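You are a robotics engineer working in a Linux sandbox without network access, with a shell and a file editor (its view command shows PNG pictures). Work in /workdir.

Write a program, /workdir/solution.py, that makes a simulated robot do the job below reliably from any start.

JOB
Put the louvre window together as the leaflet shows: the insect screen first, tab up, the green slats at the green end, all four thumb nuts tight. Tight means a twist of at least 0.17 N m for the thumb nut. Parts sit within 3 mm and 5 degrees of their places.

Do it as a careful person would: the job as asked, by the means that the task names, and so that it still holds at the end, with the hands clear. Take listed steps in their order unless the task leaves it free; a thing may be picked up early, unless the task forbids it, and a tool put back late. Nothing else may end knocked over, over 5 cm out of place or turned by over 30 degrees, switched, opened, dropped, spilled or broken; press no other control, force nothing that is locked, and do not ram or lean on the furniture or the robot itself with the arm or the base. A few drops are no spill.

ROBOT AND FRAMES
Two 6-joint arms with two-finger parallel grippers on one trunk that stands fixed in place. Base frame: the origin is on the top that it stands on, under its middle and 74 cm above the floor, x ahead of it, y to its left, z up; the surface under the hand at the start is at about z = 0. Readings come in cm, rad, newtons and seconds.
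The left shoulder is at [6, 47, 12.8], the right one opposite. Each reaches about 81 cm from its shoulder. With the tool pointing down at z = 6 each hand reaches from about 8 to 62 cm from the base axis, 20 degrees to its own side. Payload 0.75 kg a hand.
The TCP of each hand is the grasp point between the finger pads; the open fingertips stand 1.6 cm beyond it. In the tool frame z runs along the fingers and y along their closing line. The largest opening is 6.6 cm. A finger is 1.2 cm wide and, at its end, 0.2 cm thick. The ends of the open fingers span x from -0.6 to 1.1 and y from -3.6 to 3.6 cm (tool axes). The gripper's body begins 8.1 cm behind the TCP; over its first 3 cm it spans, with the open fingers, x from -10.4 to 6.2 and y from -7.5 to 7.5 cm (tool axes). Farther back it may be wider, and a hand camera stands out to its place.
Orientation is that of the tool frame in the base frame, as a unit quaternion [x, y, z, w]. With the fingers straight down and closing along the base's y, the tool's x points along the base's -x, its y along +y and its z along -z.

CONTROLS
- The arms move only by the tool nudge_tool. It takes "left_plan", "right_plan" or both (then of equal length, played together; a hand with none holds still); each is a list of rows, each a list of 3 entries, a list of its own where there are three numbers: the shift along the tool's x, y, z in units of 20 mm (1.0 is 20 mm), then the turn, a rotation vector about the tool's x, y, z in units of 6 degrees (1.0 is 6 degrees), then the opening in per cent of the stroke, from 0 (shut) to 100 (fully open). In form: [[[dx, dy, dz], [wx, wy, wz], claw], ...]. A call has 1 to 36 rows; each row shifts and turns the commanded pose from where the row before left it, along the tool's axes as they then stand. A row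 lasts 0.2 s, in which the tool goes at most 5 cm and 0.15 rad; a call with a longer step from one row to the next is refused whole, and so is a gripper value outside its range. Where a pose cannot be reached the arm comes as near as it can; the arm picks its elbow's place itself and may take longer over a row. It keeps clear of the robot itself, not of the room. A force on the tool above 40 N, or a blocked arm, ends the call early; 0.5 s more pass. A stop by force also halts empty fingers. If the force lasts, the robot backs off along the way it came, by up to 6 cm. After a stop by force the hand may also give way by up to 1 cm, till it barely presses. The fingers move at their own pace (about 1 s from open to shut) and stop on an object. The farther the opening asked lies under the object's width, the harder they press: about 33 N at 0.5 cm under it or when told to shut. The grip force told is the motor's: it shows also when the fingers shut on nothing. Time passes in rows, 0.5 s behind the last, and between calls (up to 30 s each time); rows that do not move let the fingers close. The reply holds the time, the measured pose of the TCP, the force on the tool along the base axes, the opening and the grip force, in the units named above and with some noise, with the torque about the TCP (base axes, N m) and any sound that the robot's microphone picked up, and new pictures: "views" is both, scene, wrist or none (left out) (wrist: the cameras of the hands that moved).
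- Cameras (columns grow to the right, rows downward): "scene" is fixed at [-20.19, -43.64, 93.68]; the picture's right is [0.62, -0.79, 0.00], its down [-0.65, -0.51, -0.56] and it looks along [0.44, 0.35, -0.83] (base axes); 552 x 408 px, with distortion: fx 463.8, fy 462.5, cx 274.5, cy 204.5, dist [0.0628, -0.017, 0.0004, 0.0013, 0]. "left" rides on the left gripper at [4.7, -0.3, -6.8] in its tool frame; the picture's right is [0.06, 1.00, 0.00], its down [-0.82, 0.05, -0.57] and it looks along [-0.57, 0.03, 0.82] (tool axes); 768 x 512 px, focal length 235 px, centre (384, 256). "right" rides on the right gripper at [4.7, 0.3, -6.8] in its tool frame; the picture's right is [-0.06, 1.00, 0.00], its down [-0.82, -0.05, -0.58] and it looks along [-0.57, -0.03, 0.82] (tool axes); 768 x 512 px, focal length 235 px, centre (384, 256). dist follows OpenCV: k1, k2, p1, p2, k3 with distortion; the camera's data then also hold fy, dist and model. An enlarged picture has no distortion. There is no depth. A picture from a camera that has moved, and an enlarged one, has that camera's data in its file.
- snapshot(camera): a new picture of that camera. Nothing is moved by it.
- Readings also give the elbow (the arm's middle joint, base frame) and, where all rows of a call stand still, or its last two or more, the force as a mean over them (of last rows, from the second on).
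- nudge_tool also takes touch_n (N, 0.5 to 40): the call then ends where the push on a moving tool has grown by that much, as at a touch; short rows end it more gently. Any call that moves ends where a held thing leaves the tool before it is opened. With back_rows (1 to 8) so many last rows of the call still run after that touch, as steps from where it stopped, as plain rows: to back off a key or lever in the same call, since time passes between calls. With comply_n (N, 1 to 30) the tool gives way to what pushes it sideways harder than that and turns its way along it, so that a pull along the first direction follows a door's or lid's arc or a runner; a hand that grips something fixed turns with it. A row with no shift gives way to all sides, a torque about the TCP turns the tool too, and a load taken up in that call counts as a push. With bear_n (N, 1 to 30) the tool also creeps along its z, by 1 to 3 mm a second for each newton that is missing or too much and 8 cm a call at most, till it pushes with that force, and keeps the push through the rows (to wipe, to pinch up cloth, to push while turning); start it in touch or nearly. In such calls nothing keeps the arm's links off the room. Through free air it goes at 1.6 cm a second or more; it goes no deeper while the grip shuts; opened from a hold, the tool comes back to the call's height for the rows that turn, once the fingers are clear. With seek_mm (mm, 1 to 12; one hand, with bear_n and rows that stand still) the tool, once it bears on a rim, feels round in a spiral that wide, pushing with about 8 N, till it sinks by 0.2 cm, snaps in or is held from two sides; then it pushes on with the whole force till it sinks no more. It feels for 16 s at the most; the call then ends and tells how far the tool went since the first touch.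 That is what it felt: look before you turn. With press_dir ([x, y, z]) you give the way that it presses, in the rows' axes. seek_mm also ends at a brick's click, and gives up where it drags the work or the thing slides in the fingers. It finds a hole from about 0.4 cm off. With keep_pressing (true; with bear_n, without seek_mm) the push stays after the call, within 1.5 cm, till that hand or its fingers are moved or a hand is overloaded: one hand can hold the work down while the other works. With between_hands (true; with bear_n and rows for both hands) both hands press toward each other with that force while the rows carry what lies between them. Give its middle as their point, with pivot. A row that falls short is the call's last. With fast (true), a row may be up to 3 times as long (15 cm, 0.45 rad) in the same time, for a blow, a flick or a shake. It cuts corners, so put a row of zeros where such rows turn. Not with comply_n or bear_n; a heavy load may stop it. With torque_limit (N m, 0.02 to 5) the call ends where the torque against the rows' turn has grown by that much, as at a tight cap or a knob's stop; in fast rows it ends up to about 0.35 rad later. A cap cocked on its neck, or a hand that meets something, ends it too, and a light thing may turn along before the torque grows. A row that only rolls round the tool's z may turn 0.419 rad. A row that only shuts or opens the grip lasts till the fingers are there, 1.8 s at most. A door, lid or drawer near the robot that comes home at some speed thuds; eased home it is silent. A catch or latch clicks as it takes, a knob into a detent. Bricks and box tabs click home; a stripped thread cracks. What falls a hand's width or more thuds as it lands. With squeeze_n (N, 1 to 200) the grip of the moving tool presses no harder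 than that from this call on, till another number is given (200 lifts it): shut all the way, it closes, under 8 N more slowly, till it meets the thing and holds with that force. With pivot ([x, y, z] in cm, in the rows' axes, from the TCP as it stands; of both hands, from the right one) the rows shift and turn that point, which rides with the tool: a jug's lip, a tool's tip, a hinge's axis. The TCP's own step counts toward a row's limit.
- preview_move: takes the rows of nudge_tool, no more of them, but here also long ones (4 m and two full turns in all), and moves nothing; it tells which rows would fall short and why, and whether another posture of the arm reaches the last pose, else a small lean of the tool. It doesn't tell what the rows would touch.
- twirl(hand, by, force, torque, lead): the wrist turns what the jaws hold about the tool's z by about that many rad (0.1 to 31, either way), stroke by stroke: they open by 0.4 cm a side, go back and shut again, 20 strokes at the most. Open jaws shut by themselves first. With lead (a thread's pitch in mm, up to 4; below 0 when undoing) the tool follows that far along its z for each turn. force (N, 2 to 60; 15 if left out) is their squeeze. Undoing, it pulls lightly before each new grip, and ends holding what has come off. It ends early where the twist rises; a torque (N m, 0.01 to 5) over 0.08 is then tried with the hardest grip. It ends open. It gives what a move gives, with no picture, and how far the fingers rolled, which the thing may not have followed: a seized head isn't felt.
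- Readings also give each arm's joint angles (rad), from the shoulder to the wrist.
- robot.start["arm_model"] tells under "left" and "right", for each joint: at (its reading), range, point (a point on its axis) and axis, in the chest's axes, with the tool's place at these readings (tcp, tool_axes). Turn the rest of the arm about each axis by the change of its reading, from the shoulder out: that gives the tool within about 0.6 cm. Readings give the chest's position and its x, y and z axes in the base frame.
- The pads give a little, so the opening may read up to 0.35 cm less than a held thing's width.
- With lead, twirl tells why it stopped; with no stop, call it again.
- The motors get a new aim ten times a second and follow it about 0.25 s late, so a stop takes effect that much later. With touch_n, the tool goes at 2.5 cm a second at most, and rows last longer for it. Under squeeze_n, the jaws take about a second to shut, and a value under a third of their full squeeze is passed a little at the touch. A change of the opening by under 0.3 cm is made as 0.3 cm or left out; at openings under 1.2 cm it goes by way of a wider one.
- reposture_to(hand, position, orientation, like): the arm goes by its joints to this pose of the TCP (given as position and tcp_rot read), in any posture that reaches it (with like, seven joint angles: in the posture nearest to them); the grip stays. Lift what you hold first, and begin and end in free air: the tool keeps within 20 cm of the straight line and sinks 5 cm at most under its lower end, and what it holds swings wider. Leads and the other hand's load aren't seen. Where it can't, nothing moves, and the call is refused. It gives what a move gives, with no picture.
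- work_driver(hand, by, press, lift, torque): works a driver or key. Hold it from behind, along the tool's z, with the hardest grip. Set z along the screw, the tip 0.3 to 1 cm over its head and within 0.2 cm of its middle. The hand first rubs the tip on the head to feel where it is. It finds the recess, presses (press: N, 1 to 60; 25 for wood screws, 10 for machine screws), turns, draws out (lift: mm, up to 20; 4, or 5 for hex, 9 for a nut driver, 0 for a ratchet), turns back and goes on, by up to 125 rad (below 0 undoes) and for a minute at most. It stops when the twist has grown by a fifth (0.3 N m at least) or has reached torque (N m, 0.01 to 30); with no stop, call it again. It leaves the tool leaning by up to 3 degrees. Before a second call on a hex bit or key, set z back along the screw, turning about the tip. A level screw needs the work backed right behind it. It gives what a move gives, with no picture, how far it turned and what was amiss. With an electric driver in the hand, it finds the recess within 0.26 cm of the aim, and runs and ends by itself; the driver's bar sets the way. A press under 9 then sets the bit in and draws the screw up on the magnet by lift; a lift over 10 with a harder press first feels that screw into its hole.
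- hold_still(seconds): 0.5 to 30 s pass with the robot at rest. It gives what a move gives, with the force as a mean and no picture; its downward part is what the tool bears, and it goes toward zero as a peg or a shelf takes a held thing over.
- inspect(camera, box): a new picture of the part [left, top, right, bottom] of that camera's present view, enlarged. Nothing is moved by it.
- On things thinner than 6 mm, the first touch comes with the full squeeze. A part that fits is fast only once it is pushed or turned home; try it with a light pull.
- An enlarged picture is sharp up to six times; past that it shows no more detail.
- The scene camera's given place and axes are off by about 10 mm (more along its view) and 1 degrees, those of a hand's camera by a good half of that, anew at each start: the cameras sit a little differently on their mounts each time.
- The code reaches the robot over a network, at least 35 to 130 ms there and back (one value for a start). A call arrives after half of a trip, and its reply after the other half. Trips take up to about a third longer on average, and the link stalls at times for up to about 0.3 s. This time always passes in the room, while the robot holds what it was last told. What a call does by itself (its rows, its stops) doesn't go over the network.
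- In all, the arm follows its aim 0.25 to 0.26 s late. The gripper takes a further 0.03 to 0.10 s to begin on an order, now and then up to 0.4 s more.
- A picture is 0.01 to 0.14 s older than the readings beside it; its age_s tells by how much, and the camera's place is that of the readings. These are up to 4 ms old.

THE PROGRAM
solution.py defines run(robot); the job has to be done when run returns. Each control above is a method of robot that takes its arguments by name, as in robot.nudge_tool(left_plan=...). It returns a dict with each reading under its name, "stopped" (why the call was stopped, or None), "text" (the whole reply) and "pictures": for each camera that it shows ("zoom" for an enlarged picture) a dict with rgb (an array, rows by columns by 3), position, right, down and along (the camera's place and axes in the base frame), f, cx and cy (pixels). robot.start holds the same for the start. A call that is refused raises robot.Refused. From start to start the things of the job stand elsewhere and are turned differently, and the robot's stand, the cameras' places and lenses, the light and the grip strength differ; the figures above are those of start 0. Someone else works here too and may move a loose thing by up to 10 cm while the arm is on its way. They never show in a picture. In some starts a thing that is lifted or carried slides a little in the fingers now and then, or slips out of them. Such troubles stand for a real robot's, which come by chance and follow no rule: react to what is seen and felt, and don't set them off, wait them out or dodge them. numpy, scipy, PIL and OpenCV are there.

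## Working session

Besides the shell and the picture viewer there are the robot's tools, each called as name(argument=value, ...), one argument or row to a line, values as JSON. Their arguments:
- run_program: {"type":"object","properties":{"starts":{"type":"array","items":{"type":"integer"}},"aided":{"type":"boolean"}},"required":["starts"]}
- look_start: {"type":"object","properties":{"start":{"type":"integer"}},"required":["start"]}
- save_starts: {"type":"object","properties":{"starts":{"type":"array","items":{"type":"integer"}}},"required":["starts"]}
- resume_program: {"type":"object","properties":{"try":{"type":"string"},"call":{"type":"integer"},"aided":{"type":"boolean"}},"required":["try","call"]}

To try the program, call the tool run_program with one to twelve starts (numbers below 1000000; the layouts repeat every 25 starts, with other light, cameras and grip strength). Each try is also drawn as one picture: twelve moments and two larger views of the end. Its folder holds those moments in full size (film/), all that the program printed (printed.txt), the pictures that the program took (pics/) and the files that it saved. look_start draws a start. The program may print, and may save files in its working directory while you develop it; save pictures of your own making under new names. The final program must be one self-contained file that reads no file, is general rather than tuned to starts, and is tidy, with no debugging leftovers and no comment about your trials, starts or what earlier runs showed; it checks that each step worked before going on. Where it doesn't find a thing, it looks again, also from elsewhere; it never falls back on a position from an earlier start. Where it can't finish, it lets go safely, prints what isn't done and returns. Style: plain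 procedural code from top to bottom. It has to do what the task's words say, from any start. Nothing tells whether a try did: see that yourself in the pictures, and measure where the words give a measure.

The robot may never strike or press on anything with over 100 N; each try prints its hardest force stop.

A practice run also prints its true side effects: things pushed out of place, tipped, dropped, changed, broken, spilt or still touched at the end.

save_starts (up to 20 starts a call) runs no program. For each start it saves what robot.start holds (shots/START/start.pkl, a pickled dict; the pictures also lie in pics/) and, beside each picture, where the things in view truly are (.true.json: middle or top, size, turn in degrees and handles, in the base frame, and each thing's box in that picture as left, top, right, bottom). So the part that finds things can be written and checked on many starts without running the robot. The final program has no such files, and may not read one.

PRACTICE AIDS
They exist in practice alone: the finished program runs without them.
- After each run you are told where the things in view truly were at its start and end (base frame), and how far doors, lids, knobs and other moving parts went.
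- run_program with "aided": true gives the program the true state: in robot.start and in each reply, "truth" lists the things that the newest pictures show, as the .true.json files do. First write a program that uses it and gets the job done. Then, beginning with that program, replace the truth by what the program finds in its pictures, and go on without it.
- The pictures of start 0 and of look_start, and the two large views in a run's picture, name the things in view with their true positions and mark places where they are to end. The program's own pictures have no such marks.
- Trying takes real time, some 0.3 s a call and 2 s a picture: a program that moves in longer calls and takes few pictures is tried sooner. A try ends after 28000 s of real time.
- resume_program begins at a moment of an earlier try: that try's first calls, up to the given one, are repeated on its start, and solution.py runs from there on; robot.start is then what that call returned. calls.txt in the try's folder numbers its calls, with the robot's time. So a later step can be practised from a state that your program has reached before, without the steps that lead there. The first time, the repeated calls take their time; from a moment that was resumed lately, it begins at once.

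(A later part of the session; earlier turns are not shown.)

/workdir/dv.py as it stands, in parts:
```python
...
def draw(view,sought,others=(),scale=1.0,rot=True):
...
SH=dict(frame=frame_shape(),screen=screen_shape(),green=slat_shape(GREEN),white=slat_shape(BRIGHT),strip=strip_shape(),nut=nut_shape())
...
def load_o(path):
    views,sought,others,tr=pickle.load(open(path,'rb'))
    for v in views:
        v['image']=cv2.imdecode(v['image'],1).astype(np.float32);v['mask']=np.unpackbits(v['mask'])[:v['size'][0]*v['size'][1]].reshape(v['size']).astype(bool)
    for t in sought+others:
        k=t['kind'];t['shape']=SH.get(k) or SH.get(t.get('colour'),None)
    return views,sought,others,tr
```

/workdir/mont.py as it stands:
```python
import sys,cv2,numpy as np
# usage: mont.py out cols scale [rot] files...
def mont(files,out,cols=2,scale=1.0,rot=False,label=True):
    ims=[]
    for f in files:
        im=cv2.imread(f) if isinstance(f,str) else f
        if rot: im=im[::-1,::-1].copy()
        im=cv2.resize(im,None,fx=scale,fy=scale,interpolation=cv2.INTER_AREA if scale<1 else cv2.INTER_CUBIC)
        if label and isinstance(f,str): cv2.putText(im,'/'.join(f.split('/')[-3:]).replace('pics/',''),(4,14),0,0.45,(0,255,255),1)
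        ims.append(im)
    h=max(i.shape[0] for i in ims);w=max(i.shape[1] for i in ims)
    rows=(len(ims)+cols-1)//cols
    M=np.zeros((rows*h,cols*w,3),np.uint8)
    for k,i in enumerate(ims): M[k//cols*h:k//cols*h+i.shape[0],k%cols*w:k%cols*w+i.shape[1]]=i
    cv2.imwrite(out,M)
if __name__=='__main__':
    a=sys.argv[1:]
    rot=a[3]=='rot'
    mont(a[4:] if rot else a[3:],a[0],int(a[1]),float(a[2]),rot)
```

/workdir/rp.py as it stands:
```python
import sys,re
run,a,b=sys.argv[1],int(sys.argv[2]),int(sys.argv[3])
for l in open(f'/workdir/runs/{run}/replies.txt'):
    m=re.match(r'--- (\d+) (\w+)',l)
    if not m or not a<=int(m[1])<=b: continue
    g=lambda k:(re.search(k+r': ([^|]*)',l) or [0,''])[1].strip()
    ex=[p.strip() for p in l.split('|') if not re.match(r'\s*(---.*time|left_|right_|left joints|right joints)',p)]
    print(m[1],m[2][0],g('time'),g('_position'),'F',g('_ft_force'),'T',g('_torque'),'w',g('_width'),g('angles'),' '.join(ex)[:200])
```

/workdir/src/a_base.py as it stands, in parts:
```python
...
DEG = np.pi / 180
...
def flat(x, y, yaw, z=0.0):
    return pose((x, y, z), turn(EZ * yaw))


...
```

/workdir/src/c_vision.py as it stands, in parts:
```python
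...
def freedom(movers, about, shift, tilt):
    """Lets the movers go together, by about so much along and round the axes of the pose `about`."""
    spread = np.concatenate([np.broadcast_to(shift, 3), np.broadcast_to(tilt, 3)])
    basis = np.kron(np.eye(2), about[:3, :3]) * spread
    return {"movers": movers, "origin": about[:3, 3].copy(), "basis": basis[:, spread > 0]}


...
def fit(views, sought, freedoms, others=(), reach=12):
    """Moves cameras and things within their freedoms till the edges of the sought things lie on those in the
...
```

run_program(
  starts=[5,6,7,8,9,10,11,12,13,14],
  aided=true,
)

```text
start 5: the program ran to its end; ended at 469 s after 228 calls; force stops 0; side effects: louvre slat3 is still touched; picture: runs/033_start5/film.png
truly, at the start (base frame, cm): louvre frame middle [34.3, -4.0, 4.4], turned -91.0 degrees; insect screen middle [35.0, -28.0, 1.0], turned -94.0 degrees; white slat middle [18.6, 20.0, 3.3], turned -92.0 degrees; white slat middle [27.0, 19.8, 3.3], turned -92.0 degrees; white slat middle [31.2, 19.6, 3.3], turned -92.0 degrees; white slat middle [39.6, 19.4, 3.3], turned -92.0 degrees; green slat middle [22.8, 19.9, 3.3], turned -92.0 degrees; green slat middle [35.4, 19.5, 3.3], turned -92.0 degrees; cover strip middle [30.9, -41.7, 1.6], turned -92.0 degrees; cover strip middle [30.7, -47.9, 1.6], turned -92.0 degrees; thumb nut middle [28.6, 41.2, 0.8], turned 173.0 degrees; thumb nut middle [24.9, 35.6, 0.8], turned -88.0 degrees; thumb nut middle [35.7, 40.0, 0.8], turned -74.0 degrees; thumb nut middle [35.7, 33.9, 0.8], turned -4.0 degrees; slat board middle [29.1, 19.7, 0.9], turned -92.0 degrees; leaflet middle [61.7, -10.4, 13.3], turned -92.0 degrees
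truly, at the end (base frame, cm): louvre frame middle [24.9, -5.8, 4.4], turned -177.0 degrees; insect screen middle [25.1, -5.8, 1.5], turned -177.0 degrees; white slat middle [25.1, -7.7, 4.8], turned 3.0 degrees; white slat middle [24.9, -3.8, 4.8], turned 3.0 degrees; white slat middle [24.7, 0.1, 4.8], turned 3.0 degrees; white slat middle [23.8, 9.9, 11.8], turned 3.0 degrees; green slat middle [25.5, -15.5, 4.8], turned 3.0 degrees; green slat middle [25.3, -11.6, 4.8], turned 3.0 degrees; cover strip middle [30.9, -41.7, 1.6], turned -92.0 degrees; cover strip middle [30.7, -47.9, 1.6], turned -92.0 degrees; thumb nut middle [28.6, 41.2, 0.8], turned 173.0 degrees; thumb nut middle [24.9, 35.6, 0.8], turned -88.0 degrees; thumb nut middle [35.7, 40.0, 0.8], turned -74.0 degrees; thumb nut middle [35.7, 33.9, 0.8], turned -4.0 degrees; slat board middle [28.9, 19.7, 0.9], turned -91.0 degrees; leaflet middle [61.7, -10.4, 13.3], turned -92.0 degrees
Not finished: the slat is not where it should be
twists [] entered 7 gripped 8 started 0 |  228  468.9 FAILED the slat is not where it should be

start 6: the program ran to its end; ended at 469 s after 226 calls; force stops 0; side effects: louvre slat3 is still touched; picture: runs/033_start6/film.png
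truly, at the start (base frame, cm): louvre frame middle [25.3, -4.4, 4.4], turned -89.0 degrees; insect screen middle [28.1, -25.7, 1.0], turned -90.0 degrees; white slat middle [15.5, 20.5, 3.3], turned -84.0 degrees; white slat middle [23.9, 21.3, 3.3], turned -84.0 degrees; white slat middle [28.0, 21.7, 3.3], turned -84.0 degrees; white slat middle [36.4, 22.5, 3.3], turned -84.0 degrees; green slat middle [19.7, 20.9, 3.3], turned -84.0 degrees; green slat middle [32.2, 22.1, 3.3], turned -84.0 degrees; cover strip middle [33.0, -41.3, 1.6], turned -94.0 degrees; cover strip middle [32.6, -47.5, 1.6], turned -94.0 degrees; thumb nut middle [24.9, 40.5, 0.8], turned 141.0 degrees; thumb nut middle [12.3, 36.5, 0.8], turned -117.0 degrees; thumb nut middle [28.4, 35.6, 0.8], turned -102.0 degrees; thumb nut middle [53.2, 24.1, 0.8], turned -161.0 degrees; slat board middle [26.0, 21.5, 0.9], turned -84.0 degrees; leaflet middle [54.6, -10.6, 13.3], turned -91.0 degrees
truly, at the end (base frame, cm): louvre frame middle [25.4, -5.3, 4.4], turned -180.0 degrees; insect screen middle [25.5, -5.2, 1.5], turned -180.0 degrees; white slat middle [25.3, -7.2, 4.8], turned 0.0 degrees; white slat middle [25.4, -3.3, 4.8], turned 0.0 degrees; white slat middle [25.4, 0.6, 4.8], turned 0.0 degrees; white slat middle [24.6, 10.4, 11.6], turned 0.0 degrees; green slat middle [25.5, -15.0, 4.8], turned 0.0 degrees; green slat middle [25.4, -11.1, 4.8], turned 0.0 degrees; cover strip middle [33.0, -41.3, 1.6], turned -94.0 degrees; cover strip middle [32.6, -47.5, 1.6], turned -94.0 degrees; thumb nut middle [24.9, 40.5, 0.8], turned 141.0 degrees; thumb nut middle [12.3, 36.5, 0.8], turned -117.0 degrees; thumb nut middle [28.4, 35.6, 0.8], turned -102.0 degrees; thumb nut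 middle [53.2, 24.1, 0.8], turned -161.0 degrees; slat board middle [25.9, 21.5, 0.9], turned -84.0 degrees; leaflet middle [54.6, -10.6, 13.3], turned -91.0 degrees
Not finished: the slat is not where it should be
twists [] entered 7 gripped 8 started 0 |  226  469.0 FAILED the slat is not where it should be

start 7: the program ran to its end; ended at 455 s after 229 calls; force stops 0; side effects: none; picture: runs/033_start7/film.png
truly, at the start (base frame, cm): louvre frame middle [36.5, -4.0, 4.4], turned -88.0 degrees; insect screen middle [36.7, -26.2, 1.0], turned -93.0 degrees; white slat middle [20.5, 19.4, 3.3], turned -88.0 degrees; white slat middle [28.9, 19.7, 3.3], turned -88.0 degrees; white slat middle [33.1, 19.8, 3.3], turned -88.0 degrees; white slat middle [41.5, 20.0, 3.3], turned -88.0 degrees; green slat middle [24.7, 19.6, 3.3], turned -88.0 degrees; green slat middle [37.3, 19.9, 3.3], turned -88.0 degrees; cover strip middle [36.6, -42.9, 1.6], turned -85.0 degrees; cover strip middle [37.1, -49.1, 1.6], turned -85.0 degrees; thumb nut middle [16.1, 37.2, 0.8], turned 38.0 degrees; thumb nut middle [24.5, 33.7, 0.8], turned -82.0 degrees; thumb nut middle [34.8, 38.8, 0.8], turned -96.0 degrees; thumb nut middle [53.1, 30.5, 0.8], turned -53.0 degrees; slat board middle [31.0, 19.7, 0.9], turned -88.0 degrees; leaflet middle [65.0, -14.7, 13.3], turned -86.0 degrees
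truly, at the end (base frame, cm): louvre frame middle [24.6, -6.4, 4.4], turned 179.0 degrees; insect screen middle [24.7, -6.6, 1.5], turned 179.0 degrees; white slat middle [20.4, 19.4, 3.3], turned -88.0 degrees; white slat middle [24.6, -8.4, 4.8], turned -1.0 degrees; white slat middle [24.7, -4.5, 4.8], turned -1.0 degrees; white slat middle [41.4, 20.1, 3.3], turned -88.0 degrees; green slat middle [24.5, -16.2, 4.8], turned -1.0 degrees; green slat middle [24.6, -12.3, 4.8], turned -1.0 degrees; cover strip middle [36.6, -42.9, 1.6], turned -85.0 degrees; cover strip middle [37.1, -49.1, 1.6], turned -85.0 degrees; thumb nut middle [16.1, 37.2, 0.8], turned 38.0 degrees; thumb nut middle [24.5, 33.7, 0.8], turned -82.0 degrees; thumb nut middle [34.8, 38.8, 0.8], turned -96.0 degrees; thumb nut middle [53.1, 30.5, 0.8], turned -53.0 degrees; slat board middle [30.9, 19.8, 0.9], turned -88.0 degrees; corroded impeller middle [26.0, 48.0, 1.2], turned -70.0 degrees
Not finished: the rack could not be gripped
twists [] entered 6 gripped 7 started 0 |  229  455.2 FAILED the rack could not be gripped

start 8: the program ran to its end; ended at 505 s after 249 calls; force stops 0; side effects: louvre slat3 is still touched; picture: runs/033_start8/film.png
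truly, at the start (base frame, cm): louvre frame middle [36.0, -3.7, 4.4], turned -92.0 degrees; insect screen middle [35.5, -24.9, 1.0], turned -91.0 degrees; white slat middle [16.7, 22.2, 3.3], turned -97.0 degrees; white slat middle [25.0, 21.1, 3.3], turned -97.0 degrees; white slat middle [29.2, 20.6, 3.3], turned -97.0 degrees; white slat middle [37.5, 19.6, 3.3], turned -97.0 degrees; green slat middle [20.8, 21.6, 3.3], turned -97.0 degrees; green slat middle [33.3, 20.1, 3.3], turned -97.0 degrees; cover strip middle [35.0, -38.8, 1.6], turned -93.0 degrees; cover strip middle [34.7, -45.0, 1.6], turned -93.0 degrees; thumb nut middle [6.6, 22.7, 0.8], turned -9.0 degrees; thumb nut middle [19.8, 35.6, 0.8], turned -54.0 degrees; thumb nut middle [44.7, 27.6, 0.8], turned -111.0 degrees; thumb nut middle [50.2, 34.3, 0.8], turned 85.0 degrees; slat board middle [27.1, 20.9, 0.9], turned -97.0 degrees; leaflet middle [67.1, -12.3, 13.3], turned -105.0 degrees
truly, at the end (base frame, cm): louvre frame middle [24.5, -6.4, 4.4], turned -180.0 degrees; insect screen middle [24.6, -6.4, 1.5], turned -180.0 degrees; white slat middle [24.5, -8.3, 4.8], turned 0.0 degrees; white slat middle [24.4, -4.4, 4.8], turned 0.0 degrees; white slat middle [24.4, -0.5, 4.8], turned 0.0 degrees; white slat middle [24.4, 3.3, 4.9], turned 0.0 degrees; green slat middle [24.6, -16.1, 4.8], turned 0.0 degrees; green slat middle [24.5, -12.2, 4.8], turned 0.0 degrees; cover strip middle [35.0, -38.8, 1.6], turned -93.0 degrees; cover strip middle [34.7, -45.0, 1.6], turned -93.0 degrees; thumb nut middle [6.6, 22.7, 0.8], turned -9.0 degrees; thumb nut middle [19.8, 35.6, 0.8], turned -54.0 degrees; thumb nut middle [44.7, 27.6, 0.8], turned -111.0 degrees; thumb nut middle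 [50.2, 34.3, 0.8], turned 85.0 degrees; slat board middle [27.0, 20.9, 0.9], turned -97.0 degrees; corroded impeller middle [26.0, 48.0, 1.2], turned -70.0 degrees
Not finished: the slat does not go home
twists [] entered 8 gripped 8 started 0 |  249  504.8 FAILED the slat does not go home

start 9: the program ran to its end; ended at 437 s after 209 calls; force stops 0; side effects: louvre slat2 is still touched; picture: runs/033_start9/film.png
truly, at the start (base frame, cm): louvre frame middle [36.6, -3.6, 4.4], turned -93.0 degrees; insect screen middle [38.8, -25.4, 1.0], turned -89.0 degrees; white slat middle [26.3, 21.8, 3.3], turned -95.0 degrees; white slat middle [34.7, 21.1, 3.3], turned -95.0 degrees; white slat middle [38.8, 20.8, 3.3], turned -95.0 degrees; white slat middle [47.2, 20.1, 3.3], turned -95.0 degrees; green slat middle [30.5, 21.5, 3.3], turned -95.0 degrees; green slat middle [43.0, 20.5, 3.3], turned -95.0 degrees; cover strip middle [36.3, -39.8, 1.6], turned -79.0 degrees; cover strip middle [37.5, -45.9, 1.6], turned -79.0 degrees; thumb nut middle [17.4, 26.0, 0.8], turned -122.0 degrees; thumb nut middle [19.9, 32.0, 0.8], turned -101.0 degrees; thumb nut middle [22.7, 38.6, 0.8], turned -128.0 degrees; thumb nut middle [33.9, 38.1, 0.8], turned 160.0 degrees; slat board middle [36.7, 21.0, 0.9], turned -95.0 degrees; leaflet middle [66.3, -13.4, 13.3], turned -85.0 degrees
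truly, at the end (base frame, cm): louvre frame middle [24.3, -5.8, 4.4], turned 180.0 degrees; insect screen middle [24.5, -5.9, 1.5], turned 180.0 degrees; white slat middle [24.4, -7.7, 4.8], turned 0.0 degrees; white slat middle [24.4, -3.8, 4.8], turned 0.0 degrees; white slat middle [24.3, 6.3, 11.6], turned 0.0 degrees; white slat middle [47.2, 20.1, 3.3], turned -95.0 degrees; green slat middle [24.2, -15.5, 4.8], turned 0.0 degrees; green slat middle [24.4, -11.6, 4.8], turned 0.0 degrees; cover strip middle [36.3, -39.8, 1.6], turned -79.0 degrees; cover strip middle [37.5, -45.9, 1.6], turned -79.0 degrees; thumb nut middle [17.4, 26.0, 0.8], turned -122.0 degrees; thumb nut middle [19.9, 32.0, 0.8], turned -101.0 degrees; thumb nut middle [22.7, 38.6, 0.8], turned -128.0 degrees; thumb nut middle [33.9, 38.1, 0.8], turned 160.0 degrees; slat board middle [36.7, 21.0, 0.9], turned -95.0 degrees; corroded impeller middle [26.0, 48.0, 1.2], turned -70.0 degrees
Not finished: the slat is not where it should be
twists [] entered 7 gripped 7 started 0 |  209  437.4 FAILED the slat is not where it should be

start 10: the program ran to its end; ended at 170 s after 80 calls; force stops 0; side effects: none; picture: runs/033_start10/film.png
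truly, at the start (base frame, cm): louvre frame middle [31.0, -7.7, 4.4], turned -85.0 degrees; insect screen middle [35.7, -30.5, 1.0], turned -85.0 degrees; white slat middle [21.2, 16.1, 3.3], turned -90.0 degrees; white slat middle [29.6, 16.1, 3.3], turned -90.0 degrees; white slat middle [33.8, 16.1, 3.3], turned -90.0 degrees; white slat middle [42.2, 16.1, 3.3], turned -90.0 degrees; green slat middle [25.4, 16.1, 3.3], turned -90.0 degrees; green slat middle [38.0, 16.1, 3.3], turned -90.0 degrees; cover strip middle [32.6, -46.5, 1.6], turned -88.0 degrees; cover strip middle [32.8, -52.6, 1.6], turned -88.0 degrees; thumb nut middle [5.2, 13.9, 0.8], turned 167.0 degrees; thumb nut middle [30.2, 35.4, 0.8], turned -99.0 degrees; thumb nut middle [24.5, 32.5, 0.8], turned -52.0 degrees; thumb nut middle [52.1, 18.8, 0.8], turned -121.0 degrees; slat board middle [31.7, 16.1, 0.9], turned -90.0 degrees; leaflet middle [64.9, -20.9, 13.3], turned -96.0 degrees
truly, at the end (base frame, cm): louvre frame middle [31.0, -7.7, 4.4], turned -85.0 degrees; insect screen middle [35.7, -30.5, 1.0], turned -85.0 degrees; white slat middle [21.2, 16.1, 3.3], turned -90.0 degrees; white slat middle [29.6, 16.1, 3.3], turned -90.0 degrees; white slat middle [33.8, 16.1, 3.3], turned -90.0 degrees; white slat middle [42.2, 16.1, 3.3], turned -90.0 degrees; green slat middle [25.4, 16.1, 3.3], turned -90.0 degrees; green slat middle [38.0, 16.1, 3.3], turned -90.0 degrees; cover strip middle [32.6, -46.5, 1.6], turned -88.0 degrees; cover strip middle [32.8, -52.6, 1.6], turned -88.0 degrees; thumb nut middle [5.2, 13.9, 0.8], turned 167.0 degrees; thumb nut middle [30.2, 35.4, 0.8], turned -99.0 degrees; thumb nut middle [24.5, 32.5, 0.8], turned -52.0 degrees; thumb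 nut middle [52.1, 18.8, 0.8], turned -121.0 degrees; cover nut middle [27.7, 57.3, 16.7], turned -90.0 degrees; corroded impeller middle [26.0, 43.0, 1.2], turned -70.0 degrees
Not finished: the screen was not found
twists [] entered 0 gripped 0 started 0 |   80  169.6 FAILED the screen was not found

start 11: the program ran to its end; ended at 565 s after 280 calls; force stops 0; side effects: none; picture: runs/033_start11/film.png
truly, at the start (base frame, cm): louvre frame middle [28.4, -2.8, 4.4], turned -83.0 degrees; insect screen middle [28.1, -28.1, 1.0], turned -91.0 degrees; white slat middle [15.9, 22.2, 3.3], turned -93.0 degrees; white slat middle [24.2, 21.8, 3.3], turned -93.0 degrees; white slat middle [28.4, 21.5, 3.3], turned -93.0 degrees; white slat middle [36.8, 21.1, 3.3], turned -93.0 degrees; green slat middle [20.0, 22.0, 3.3], turned -93.0 degrees; green slat middle [32.6, 21.3, 3.3], turned -93.0 degrees; cover strip middle [33.6, -41.7, 1.6], turned -81.0 degrees; cover strip middle [34.6, -47.8, 1.6], turned -81.0 degrees; thumb nut middle [1.4, 26.8, 0.8], turned 87.0 degrees; thumb nut middle [19.0, 39.1, 0.8], turned -125.0 degrees; thumb nut middle [39.5, 35.9, 0.8], turned -125.0 degrees; thumb nut middle [46.1, 30.3, 0.8], turned 65.0 degrees; slat board middle [26.3, 21.6, 0.9], turned -93.0 degrees; leaflet middle [57.1, -14.3, 13.3], turned -83.0 degrees
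truly, at the end (base frame, cm): louvre frame middle [24.6, -4.4, 4.4], turned -175.0 degrees; insect screen middle [24.7, -4.4, 1.5], turned -175.0 degrees; white slat middle [24.8, -6.3, 4.8], turned 5.0 degrees; white slat middle [24.5, -2.4, 4.8], turned 5.0 degrees; white slat middle [24.2, 1.5, 4.8], turned 5.0 degrees; white slat middle [23.9, 5.4, 4.8], turned 5.0 degrees; green slat middle [25.4, -14.1, 4.8], turned 5.0 degrees; green slat middle [25.1, -10.2, 4.8], turned 5.0 degrees; cover strip middle [34.1, -3.6, 7.6], turned 5.0 degrees; cover strip middle [34.6, -47.8, 1.6], turned -81.0 degrees; thumb nut middle [1.4, 26.8, 0.8], turned 87.0 degrees; thumb nut middle [19.0, 39.1, 0.8], turned -125.0 degrees; thumb nut middle [39.5, 35.9, 0.8], turned -125.0 degrees; thumb nut middle [46.1, 30.3, 0.8], turned 65.0 degrees; slat board middle [26.3, 21.7, 0.9], turned -93.0 degrees; leaflet middle [57.1, -14.3, 13.3], turned -83.0 degrees
Not finished: the strip is not where it should be
twists [] entered 9 gripped 10 started 0 |  274  548.2 STOP right stopped in row 6 (right hand): the held thing left the tool; the commanded pose is now the measured one ;  280  564.5 FAILED the strip is not where it should be

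start 12: the program ran to its end; ended at 1343 s after 656 calls; force stops 0; side effects: none; picture: runs/033_start12/film.png
truly, at the start (base frame, cm): louvre frame middle [31.9, -2.1, 4.4], turned -94.0 degrees; insect screen middle [30.6, -25.1, 1.0], turned -90.0 degrees; white slat middle [20.6, 21.4, 3.3], turned -86.0 degrees; white slat middle [29.0, 21.9, 3.3], turned -86.0 degrees; white slat middle [33.1, 22.2, 3.3], turned -86.0 degrees; white slat middle [41.5, 22.8, 3.3], turned -86.0 degrees; green slat middle [24.8, 21.7, 3.3], turned -86.0 degrees; green slat middle [37.3, 22.5, 3.3], turned -86.0 degrees; cover strip middle [36.3, -39.9, 1.6], turned -81.0 degrees; cover strip middle [37.2, -46.0, 1.6], turned -81.0 degrees; thumb nut middle [12.3, 33.6, 0.8], turned -148.0 degrees; thumb nut middle [21.9, 38.0, 0.8], turned -72.0 degrees; thumb nut middle [36.0, 37.1, 0.8], turned -112.0 degrees; thumb nut middle [48.8, 23.7, 0.8], turned 146.0 degrees; slat board middle [31.1, 22.1, 0.9], turned -86.0 degrees; leaflet middle [65.4, -13.7, 13.3], turned -102.0 degrees
truly, at the end (base frame, cm): louvre frame middle [25.0, -4.7, 4.4], turned -179.0 degrees; insect screen middle [25.1, -4.8, 1.5], turned -179.0 degrees; white slat middle [25.0, -6.6, 4.8], turned 1.0 degrees; white slat middle [25.1, -2.7, 4.8], turned 1.0 degrees; white slat middle [24.9, 1.2, 4.8], turned 1.0 degrees; white slat middle [25.0, 5.1, 4.8], turned 1.0 degrees; green slat middle [25.1, -14.4, 4.8], turned 1.0 degrees; green slat middle [25.1, -10.5, 4.8], turned 1.0 degrees; cover strip middle [34.5, -4.5, 7.6], turned 1.0 degrees; cover strip middle [15.5, -4.8, 7.6], turned 1.0 degrees; thumb nut middle [15.4, 5.2, 8.8], turned 176.0 degrees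; thumb nut middle [15.6, -14.8, 8.8], turned -153.0 degrees; thumb nut middle [34.4, 5.4, 8.8], turned 143.0 degrees; thumb nut middle [34.6, -14.6, 8.8], turned 60.0 degrees; corroded impeller middle [26.0, 48.0, 1.2], turned -70.0 degrees; strip rest middle [36.8, -42.9, 0.6], turned -81.0 degrees
The louvre window is together.
twists ['0.36', '0.36', '0.38', '0.35'] entered 10 gripped 16 started 5 |

start 13: the program ran to its end; ended at 457 s after 230 calls; force stops 0; side effects: louvre slat3 is still touched; picture: runs/033_start13/film.png
truly, at the start (base frame, cm): louvre frame middle [27.4, -7.3, 4.4], turned 102.0 degrees; insect screen middle [35.0, -30.2, 1.0], turned -90.0 degrees; white slat middle [21.4, 19.8, 3.3], turned -94.0 degrees; white slat middle [29.8, 19.3, 3.3], turned -94.0 degrees; white slat middle [34.0, 19.0, 3.3], turned -94.0 degrees; white slat middle [42.4, 18.5, 3.3], turned -94.0 degrees; green slat middle [25.6, 19.6, 3.3], turned -94.0 degrees; green slat middle [38.2, 18.8, 3.3], turned -94.0 degrees; cover strip middle [34.4, -42.3, 1.6], turned -93.0 degrees; cover strip middle [34.1, -48.5, 1.6], turned -93.0 degrees; thumb nut middle [1.5, 21.7, 0.8], turned -9.0 degrees; thumb nut middle [28.6, 33.9, 0.8], turned -55.0 degrees; thumb nut middle [35.3, 34.7, 0.8], turned 136.0 degrees; thumb nut middle [43.3, 38.7, 0.8], turned -33.0 degrees; slat board middle [31.9, 19.2, 0.9], turned -94.0 degrees; leaflet middle [62.8, -25.1, 13.3], turned -98.0 degrees
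truly, at the end (base frame, cm): louvre frame middle [25.9, -7.3, 4.4], turned 178.0 degrees; insect screen middle [25.7, -7.1, 1.5], turned -2.0 degrees; white slat middle [25.7, -9.2, 4.8], turned -2.0 degrees; white slat middle [26.0, -5.3, 4.8], turned -2.0 degrees; white slat middle [26.1, -1.4, 4.8], turned -2.0 degrees; white slat middle [26.2, 8.3, 11.8], turned -3.0 degrees; green slat middle [25.6, -17.0, 4.8], turned -2.0 degrees; green slat middle [25.7, -13.1, 4.8], turned -2.0 degrees; cover strip middle [34.4, -42.3, 1.6], turned -93.0 degrees; cover strip middle [34.1, -48.5, 1.6], turned -93.0 degrees; thumb nut middle [1.5, 21.7, 0.8], turned -9.0 degrees; thumb nut middle [28.6, 33.9, 0.8], turned -55.0 degrees; thumb nut middle [35.3, 34.7, 0.8], turned 136.0 degrees; slat board middle [31.8, 19.2, 0.9], turned -93.0 degrees; corroded impeller middle [26.0, 43.0, 1.2], turned -70.0 degrees; leaflet middle [62.8, -25.1, 13.3], turned -98.0 degrees
Not finished: the slat is not where it should be
twists [] entered 8 gripped 8 started 0 |  230  457.4 FAILED the slat is not where it should be

start 14: the program ran to its end; ended at 148 s after 69 calls; force stops 0; side effects: none; picture: runs/033_start14/film.png
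truly, at the start (base frame, cm): louvre frame middle [33.2, -3.0, 4.4], turned 99.0 degrees; insect screen middle [35.0, -25.2, 1.0], turned -90.0 degrees; white slat middle [20.5, 21.5, 3.3], turned -90.0 degrees; white slat middle [28.9, 21.5, 3.3], turned -90.0 degrees; white slat middle [33.1, 21.5, 3.3], turned -90.0 degrees; white slat middle [41.5, 21.5, 3.3], turned -90.0 degrees; green slat middle [24.7, 21.5, 3.3], turned -90.0 degrees; green slat middle [37.3, 21.5, 3.3], turned -90.0 degrees; cover strip middle [33.7, -37.4, 1.6], turned -86.0 degrees; cover strip middle [34.1, -43.6, 1.6], turned -86.0 degrees; thumb nut middle [18.5, 36.2, 0.8], turned 100.0 degrees; thumb nut middle [29.1, 38.3, 0.8], turned 3.0 degrees; thumb nut middle [46.3, 29.5, 0.8], turned -85.0 degrees; thumb nut middle [55.1, 32.8, 0.8], turned -174.0 degrees; slat board middle [31.0, 21.5, 0.9], turned -90.0 degrees; corroded impeller middle [26.0, 48.0, 1.2], turned -70.0 degrees
truly, at the end (base frame, cm): louvre frame middle [33.2, -3.0, 4.4], turned 99.0 degrees; insect screen middle [35.0, -25.3, 1.0], turned -90.0 degrees; white slat middle [20.5, 21.5, 3.3], turned -90.0 degrees; white slat middle [28.9, 21.5, 3.3], turned -90.0 degrees; white slat middle [33.1, 21.5, 3.3], turned -90.0 degrees; white slat middle [41.5, 21.5, 3.3], turned -90.0 degrees; green slat middle [24.7, 21.5, 3.3], turned -90.0 degrees; green slat middle [37.3, 21.5, 3.3], turned -90.0 degrees; cover strip middle [33.7, -37.4, 1.6], turned -86.0 degrees; cover strip middle [34.1, -43.6, 1.6], turned -86.0 degrees; thumb nut middle [18.5, 36.2, 0.8], turned 100.0 degrees; thumb nut middle [29.1, 38.3, 0.8], turned 3.0 degrees; thumb nut middle [55.1, 32.8, 0.8], turned -174.0 degrees; slat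 board middle [31.0, 21.5, 0.9], turned -90.0 degrees; leaflet middle [63.1, -17.6, 13.3], turned -87.0 degrees; strip rest middle [33.9, -40.5, 0.6], turned -86.0 degrees
Not finished: the screen is not where it should be
twists [] entered 0 gripped 1 started 0 |   63  135.3 STOP right stopped in row 6 (right hand): the held thing left the tool; the commanded pose is now the measured one ;   69  148.3 FAILED the screen is not where it should be
```

```bash
cd /workdir && for s in 5 6 7 8 9 13; do echo == $s; grep -v settle runs/033_start$s/log.txt | tail -7 | cut -c1-190; done; echo == 10;  grep -v settle runs/033_start10/log.txt | tail -12 | cut -c1-160; python3 rp.py 033_start11 272 275;  python3 rp.py 033_start14 61 64
```

```text
== 5
 221  455.3 spot rack ((0.86 156 [28.96 19.65] -91.08))
 222  456.6 gripped rack 0.22 [-0.07 -0.08 -0.09]
 228  468.9 relate slat ((0.73 716) (0.53 159)) off place [0.09 0.08 9.20] [0.61 0.17 0.20] grip [-2.53 0.02 5.63] [-0.12 0.19 -0.30] frame [25.22 -5.95 -0.13] [-0.18 -0.31 -86.29]
 228  468.9 relate slat ((0.74 716) (0.52 159)) off place [0.13 0.08 9.20] [0.64 0.21 0.20] grip [-2.57 0.02 5.64] [-0.15 0.15 -0.30] frame [25.21 -5.96 -0.13] [-0.19 -0.32 -86.29]
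 228  468.9 relate slat ((0.74 716) (0.52 159)) off place [0.13 0.08 9.20] [0.64 0.21 0.20] grip [-2.57 0.02 5.64] [-0.14 0.15 -0.30] frame [25.21 -5.96 -0.13] [-0.19 -0.31 -86.29]
 228  468.9 relate slat ((0.74 716) (0.52 160)) off place [0.11 0.08 9.20] [0.63 0.19 0.20] grip [-2.55 0.02 5.64] [-0.14 0.18 -0.30] frame [25.21 -5.96 -0.13] [-0.19 -0.32 -86.28]
 228  468.9 FAILED the slat is not where it should be
== 6
 219  455.2 spot rack ((0.80 181 [25.72 21.29] -83.00))
 220  456.7 gripped rack 0.21 [0.02 -0.02 -0.04]
 226  469.0 relate slat ((0.70 771) (0.43 154)) off place [-0.63 0.13 9.01] [-0.15 0.12 -0.12] grip [-2.35 -0.06 5.35] [0.42 -0.01 -0.07] frame [25.65 -5.40 0.26] [-0.61 -0.09 -88.46]
 226  469.0 relate slat ((0.70 771) (0.46 162)) off place [-0.64 0.11 9.01] [-0.38 0.09 -0.14] grip [-2.35 -0.08 5.36] [0.67 0.03 -0.05] frame [25.65 -5.40 0.26] [-0.61 -0.10 -88.46]
 226  469.0 relate slat ((0.70 771) (0.46 161)) off place [-0.64 0.11 9.01] [-0.39 0.09 -0.14] grip [-2.35 -0.08 5.36] [0.67 0.02 -0.05] frame [25.65 -5.40 0.26] [-0.61 -0.10 -88.46]
 226  469.0 relate slat ((0.70 771) (0.46 162)) off place [-0.64 0.11 9.01] [-0.39 0.08 -0.14] grip [-2.35 -0.08 5.36] [0.67 0.03 -0.05] frame [25.65 -5.40 0.26] [-0.61 -0.10 -88.46]
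 226  469.0 FAILED the slat is not where it should be
== 7
 223  445.8 spot rack ((0.63 293 [31.74 19.52] -89.09))
 223  445.8 spot rack ((0.63 293 [31.74 19.52] -89.09) (0.48 187 [24.43 -2.44] 179.31) (0.47 183 [24.22 1.86] 178.94))
 226  450.3 spot rack ((0.53 235 [31.72 19.46] -89.10))
 226  450.3 spot rack ((0.53 235 [31.72 19.46] -89.10) (0.53 235 [31.72 19.43] -89.07) (0.48 201 [31.67 23.63] -88.92))
 229  455.2 spot rack ((0.63 299 [31.74 19.54] -89.00))
 229  455.2 spot rack ((0.63 299 [31.74 19.54] -89.00) (0.49 183 [24.55 -2.41] 179.25) (0.47 183 [24.23 1.90] 178.94))
 229  455.2 FAILED the rack could not be gripped
== 8
 233  481.6 relate slat ((0.71 744) (0.89 120)) off place [-0.33 0.02 0.19] [-0.35 -0.41 -0.02] grip [-2.30 0.12 11.34] [0.41 0.26 0.14] frame [24.98 -6.16 -0.08] [0.01 0.03 -89.14]
 233  481.6 left slat [0.37 0.06 0.25]
 240  491.2 relate slat ((0.70 745) (0.86 108)) off place [-0.28 0.03 0.16] [-0.33 -0.83 -0.02] grip [-2.26 -0.13 11.72] [0.52 1.67 -0.11] frame [25.05 -6.24 -0.08] [0.01 -0.09 -89.04]
 240  491.2 left slat [0.37 0.07 0.28]
 247  501.0 relate slat ((0.70 746) (0.87 118)) off place [-0.29 0.03 0.19] [-0.33 -0.57 -0.02] grip [-2.34 0.10 11.61] [0.11 0.71 0.05] frame [25.07 -6.38 -0.10] [-0.04 -0.05 -89.15]
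 247  501.0 left slat [0.34 0.06 0.28]
 249  504.8 FAILED the slat does not go home
== 9
 202  423.2 spot rack ((0.89 171 [37.17 21.18] -93.88))
 203  424.7 gripped rack 0.21 [-0.08 0.01 0.02]
 209  437.4 relate slat ((0.71 804) (0.53 163)) off place [-0.33 0.35 9.26] [0.05 0.21 0.46] grip [-1.95 0.01 5.45] [0.34 -0.23 -0.28] frame [25.10 -5.88 -0.02] [-0.35 -0.18 -89.61]
 209  437.4 relate slat ((0.71 804) (0.53 163)) off place [-0.33 0.35 9.26] [0.05 0.19 0.46] grip [-1.95 0.01 5.46] [0.35 -0.21 -0.28] frame [25.10 -5.88 -0.02] [-0.35 -0.18 -89.61]
 209  437.4 relate slat ((0.71 804) (0.53 163)) off place [-0.33 0.35 9.26] [0.05 0.20 0.46] grip [-1.95 0.01 5.46] [0.35 -0.22 -0.28] frame [25.10 -5.88 -0.02] [-0.35 -0.18 -89.61]
 209  437.4 relate slat ((0.71 804) (0.52 163)) off place [-0.34 0.35 9.26] [0.05 0.19 0.46] grip [-1.94 0.01 5.46] [0.35 -0.20 -0.28] frame [25.10 -5.88 -0.02] [-0.35 -0.18 -89.61]
 209  437.4 FAILED the slat is not where it should be
== 13
 223  444.0 spot rack ((0.87 184 [31.39 19.21] -93.95))
 224  445.4 gripped rack 0.24 [0.03 -0.00 0.00]
 230  457.4 relate slat ((0.72 758) (0.45 163)) off place [-0.10 -0.06 9.18] [0.09 1.98 0.37] grip [-2.25 0.02 5.49] [-0.03 -2.17 -0.38] frame [25.41 -7.20 -0.11] [-0.07 0.01 -92.01]
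 230  457.4 relate slat ((0.72 758) (0.45 162)) off place [0.31 -0.00 9.19] [0.61 1.81 0.37] grip [-2.66 0.07 5.48] [-0.57 -2.01 -0.37] frame [25.41 -7.19 -0.11] [-0.06 0.03 -92.01]
 230  457.4 relate slat ((0.72 758) (0.45 162)) off place [0.30 -0.04 9.19] [0.27 1.83 0.37] grip [-2.65 0.04 5.48] [-0.22 -2.02 -0.38] frame [25.41 -7.19 -0.11] [-0.06 0.03 -92.01]
 230  457.4 relate slat ((0.72 756) (0.39 161)) off place [0.59 -0.09 9.64] [-0.24 -2.02 0.39] grip [-2.94 -0.01 5.05] [0.31 1.83 -0.41] frame [25.41 -7.20 -0.12] [-0.08 0.01 -92.00]
 230  457.4 FAILED the slat is not where it should be
== 10
  65  146.4 spot screen ((0.53 100 [38.82 -88.46] 0.13) (0.42 103 [51.44 -88.39] 0.27) (0.40 109 [42.91 -88.42] 0.14))
  68  151.6 spot screen ((0.08 188 [39.86 -82.03] -1.60))
  68  151.6 spot screen ((0.39 143 [39.41 -92.76] -19.40) (0.39 143 [39.43 -92.68] -19.60) (0.37 203 [44.53 -88.80] 0.09))
  71  156.0 spot screen ((0.07 202 [40.90 -81.59] -0.66))
  71  156.0 spot screen ((0.44 158 [36.24 -91.60] -19.69) (0.43 158 [36.21 -91.66] -19.42) (0.40 195 [41.24 -87.68] 0.03))
  74  160.5 spot screen ((0.04 193 [40.03 -81.81] 0.76))
  74  160.5 spot screen ((0.50 163 [41.57 -84.63] 0.12) (0.50 163 [41.56 -84.66] 0.01) (0.38 163 [54.41 -84.56] 0.31))
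  77  165.0 spot screen ((0.16 191 [40.40 -82.77] 0.15))
  77  165.0 spot screen ((0.35 120 [50.96 -92.98] -5.77) (0.38 195 [38.99 -92.50] 0.14) (0.38 195 [38.79 -92.51] -0.06))
  80  169.6 spot screen ((0.08 120 [40.14 -81.83] 0.98))
  80  169.6 spot screen ((0.38 188 [47.81 -88.15] 0.03) (0.37 189 [47.84 -88.22] 0.22) (0.33 174 [42.49 -92.11] -19.61))
  80  169.6 FAILED the screen was not found
272 r 546.2 [32.41, -48.36, 2.91] F [-2.4, 0.2, -1.0] T [-0.02, -0.11, 0.01] w 4.0 [-0.007, -0.04, 0.0, 2.347, -0.079, 0.864, -0.119] 
273 r 547.0 [32.46, -48.37, 2.94] F [-2.4, 1.0, -0.8] T [-0.02, -0.13, 0.01] w 4.0 [-0.007, -0.04, 0.0, 2.346, -0.079, 0.866, -0.12] 
274 r 548.2 [32.47, -48.41, 2.98] F [-2.0, -0.8, -0.2] T [-0.02, -0.03, -0.03] w 3.02 [-0.007, -0.038, 0.0, 2.344, -0.08, 0.866, -0.119] 
275 r 549.9 [32.5, -48.46, 5.37] F [-0.1, 0.6, -2.5] T [0.02, -0.12, 0.01] w 0.0 [-0.007, -0.096, 0.0, 2.307, -0.08, 0.962, -0.124] stopped in row 6 (right hand): the held thing left the tool; the commanded pose is now the measured one
61 r 133.2 [35.05, -25.16, 2.3] F [-0.8, -0.5, -0.4] T [0.08, -0.07, -0.03] w 3.5 [0.653, 0.23, 0.0, 1.998, -0.019, 0.915, -0.984] 
62 r 133.9 [35.05, -25.16, 2.3] F [-0.9, -1.5, 0.0] T [0.11, -0.09, 0.01] w 3.5 [0.653, 0.23, 0.0, 1.998, -0.019, 0.915, -0.984] 
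63 r 135.3 [35.03, -25.11, 2.32] F [-0.9, -0.2, -0.2] T [-0.05, 0.03, -0.01] w 0.51 [0.653, 0.23, 0.0, 1.998, -0.014, 0.915, -0.99] 
64 r 137.4 [35.0, -25.21, 4.75] F [0.6, -0.5, -3.7] T [0.08, -0.05, -0.01] w 0.0 [0.651, 0.183, 0.0, 1.97, -0.016, 0.991, -0.991] stopped in row 6 (right hand): the held thing left the tool; the commanded pose is now the measured one
```

```bash
cd /workdir && python3 - <<'E'
import cv2,glob,numpy as np
g=lambda s,p:cv2.imread(sorted(glob.glob(f'/workdir/runs/033_start{s}/o/{p}*.jpg'))[0])
a=g(6,'0226');b=g(13,'0230')
c=np.hstack([g(7,'0226'),cv2.imread(sorted(glob.glob('/workdir/runs/033_start10/o/*.jpg'))[13])])
cv2.imwrite('/workdir/v/a.png',np.vstack([a,b,c]))
E
sed -n '/SAVED cal/,$p' runs/033_start10/log.txt | head -14 | cut -c1-170
```

```text
  42   99.0 SAVED cal
  45  106.9 spot rack ((0.90 339 [32.06 16.06] -89.64))
  45  106.9 greens [-0.00 0.41 0.02 0.01 0.55 0.03]
  50  116.6 spot screen ((0.24 199 [31.46 -30.88] 5.35))
  50  116.6 spot screen ((0.95 56 [34.85 -52.77] 2.14) (0.90 52 [31.86 -52.88] 2.18) (0.53 205 [36.00 -30.49] 5.49))
  53  122.2 spot screen ((0.18 167 [35.17 -51.47] 2.21))
  53  122.2 spot screen ((0.73 72 [32.64 -61.96] 2.09) (0.67 94 [29.90 -46.19] 2.07) (0.65 73 [35.31 -61.88] 2.13))
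  56  128.0 spot screen ((0.25 113 [29.11 -46.85] 0.65))
  56  128.0 spot screen ((0.90 54 [34.98 -58.94] 2.20) (0.87 57 [32.01 -59.05] 2.15) (0.83 58 [32.73 -59.02] 2.20))
  59  134.3 spot screen ((0.14 147 [34.98 -57.72] 2.07))
  59  134.3 spot screen ((0.75 48 [42.24 -72.38] 0.34) (0.45 122 [39.93 -56.65] 0.33) (0.43 131 [37.93 -56.68] 0.25))
  62  140.7 spot screen ((0.28 93 [41.94 -71.92] -0.04))
  62  140.7 spot screen ((0.78 69 [40.24 -81.76] 0.11) (0.65 70 [43.76 -81.75] 0.09) (0.56 68 [46.46 -81.72] 0.17))
  65  146.4 spot screen ((0.09 114 [40.30 -82.18] 1.81))
```

View /workdir/v/a.png

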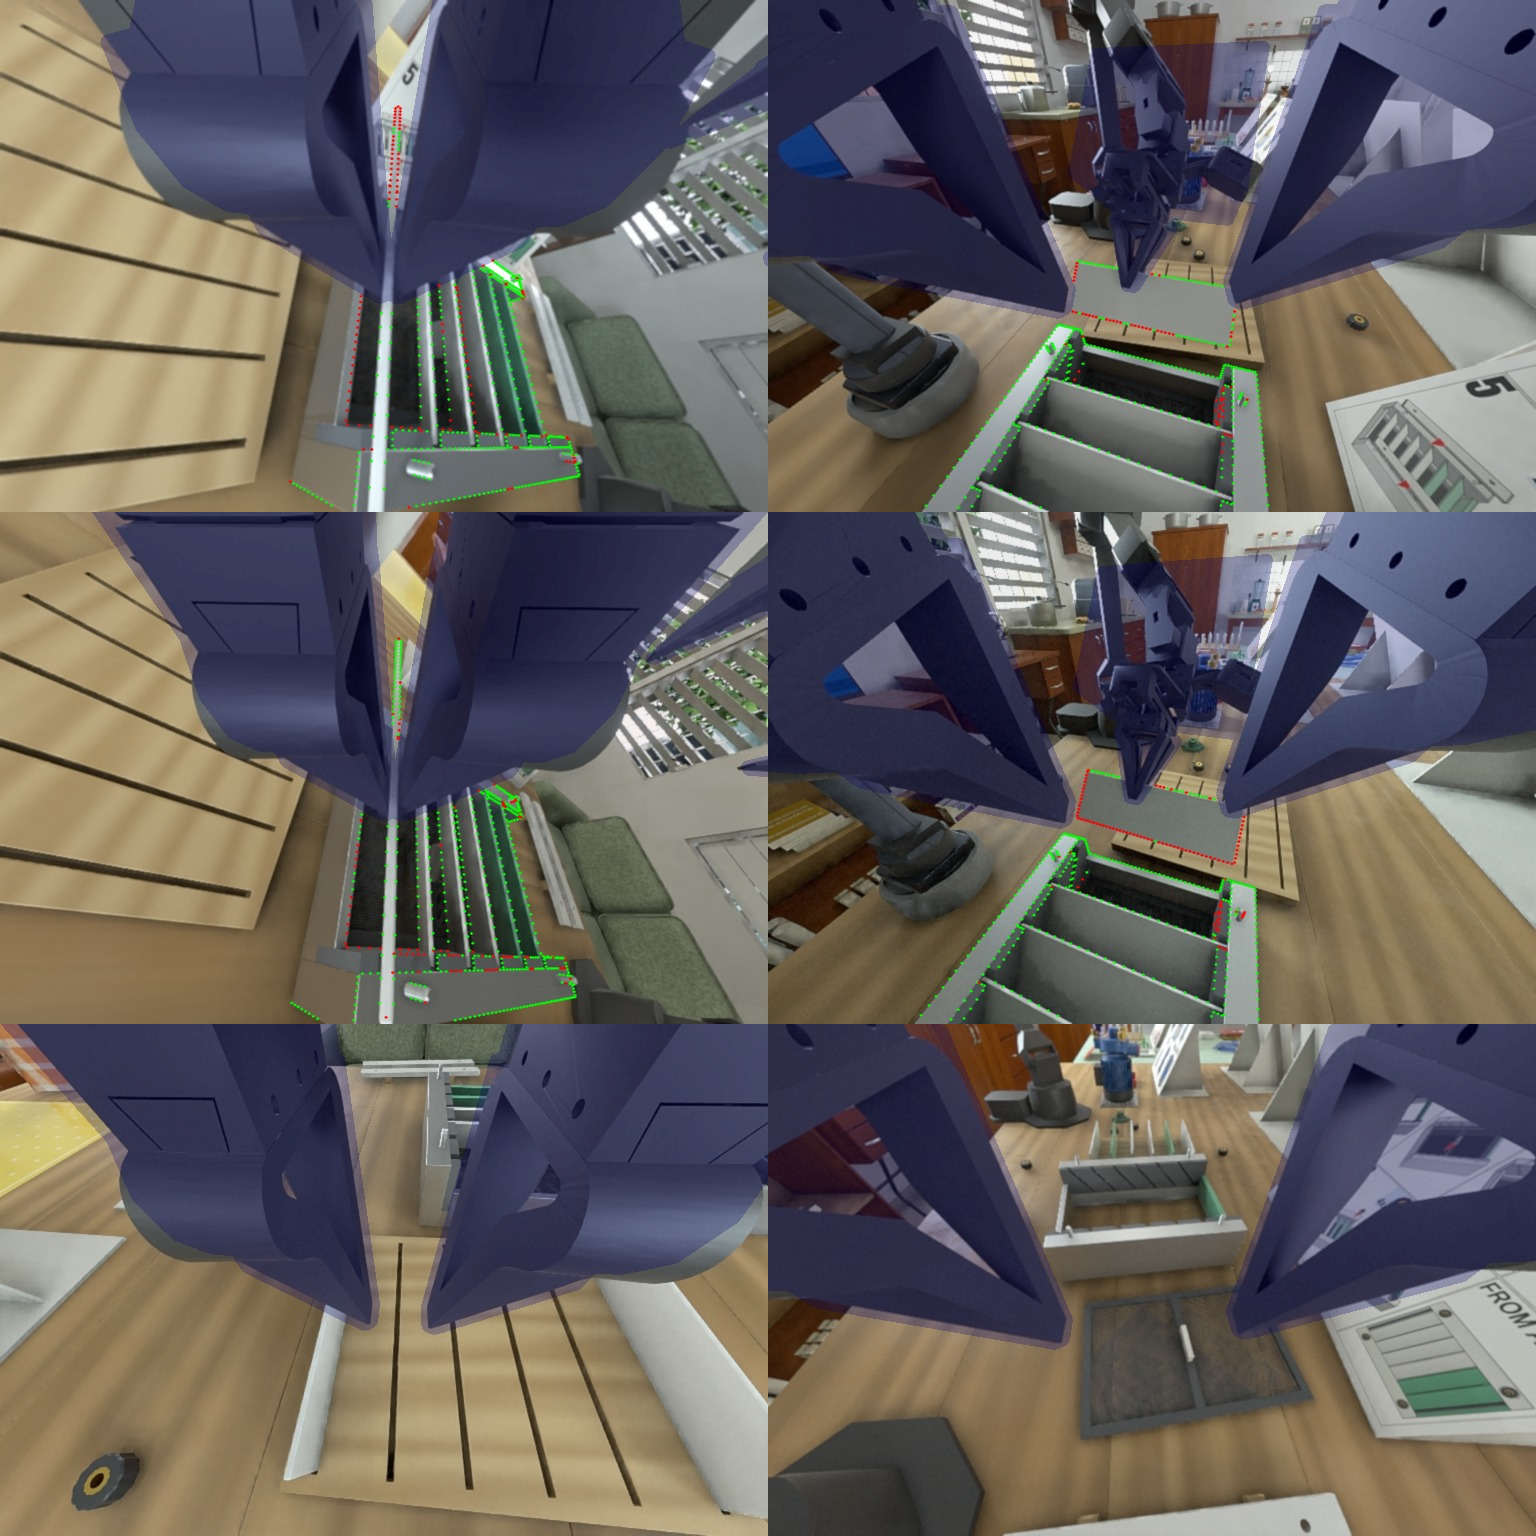

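```bash
cd /workdir && grep -E "spot rack|greens|SAVED slat" runs/033_start7/log.txt | head -22 | cut -c1-150; cat > t.py <<'E'
from dv import *
views,sought,others,tr=load_o(sorted(glob.glob('runs/033_start10/o/0050*.pkl'))[0])
v=views[0]
t=dict(kind='screen',shape=SH['screen'],T=flat(36,-30.5,5.5*DEG));e=dict(v)
r=fit([e],[t],[freedom([t],t['T'],(.6,.6,0),(0,0,.05)),freedom([e],v['tool'],.15,.3*DEG)],others)
print(r)
a=draw(e,[t],others,scale=2)[450:950,500:1268]
b=cv2.imread(sorted(glob.glob('runs/033_start8/o/0233*.jpg'))[0])
b=np.hstack([cv2.resize(b[150:500,250:520],(384,500)),cv2.resize(b[230:400,1040:1300],(764,500))])
cv2.imwrite('v/a.png',np.hstack([a,b]))
E
python3 t.py
```

```text
  45  106.5 spot rack ((0.73 341 [36.18 19.63] -89.21))
  45  106.5 greens [0.54 0.05 0.06 0.55 0.10 -0.24]
 100  213.6 SAVED slat0
 103  220.4 spot rack ((0.71 249 [36.03 19.43] -89.27))
 106  224.8 spot rack ((0.72 177 [36.02 19.41] -89.16))
 124  262.3 SAVED slat1
 127  270.3 spot rack ((0.70 235 [36.04 19.49] -89.23))
 131  277.4 spot rack ((0.67 177 [36.01 19.47] -89.20))
 148  307.7 SAVED slat2
 151  315.7 spot rack ((0.71 234 [36.02 19.45] -89.17))
 155  322.7 spot rack ((0.77 167 [36.01 19.43] -89.22))
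 173  356.0 SAVED slat3
 176  363.8 spot rack ((0.71 228 [36.00 19.48] -89.27))
 180  370.9 spot rack ((0.76 198 [36.01 19.47] -89.18))
 196  399.8 SAVED slat4
 199  407.6 spot rack ((0.67 233 [35.93 19.53] -89.02))
 199  407.6 spot rack ((0.69 233 [31.73 19.50] -89.06) (0.67 233 [35.93 19.55] -89.04) (0.67 233 [35.93 19.53] -89.02))
 202  412.5 spot rack ((0.53 234 [31.69 19.43] -89.08))
 202  412.5 spot rack ((0.53 234 [31.69 19.40] -89.04) (0.53 234 [31.69 19.43] -89.08) (0.47 202 [31.62 23.51] -88.85))
 205  417.4 spot rack ((0.63 291 [31.74 19.55] -89.11))
 205  417.4 spot rack ((0.63 291 [31.74 19.55] -89.11) (0.49 185 [24.38 -2.46] 179.54) (0.47 183 [24.20 1.91] 178.86))
 208  421.9 spot rack ((0.53 235 [31.72 19.44] -89.05))
[(np.float64(0.5329567579970738), 205)]
```

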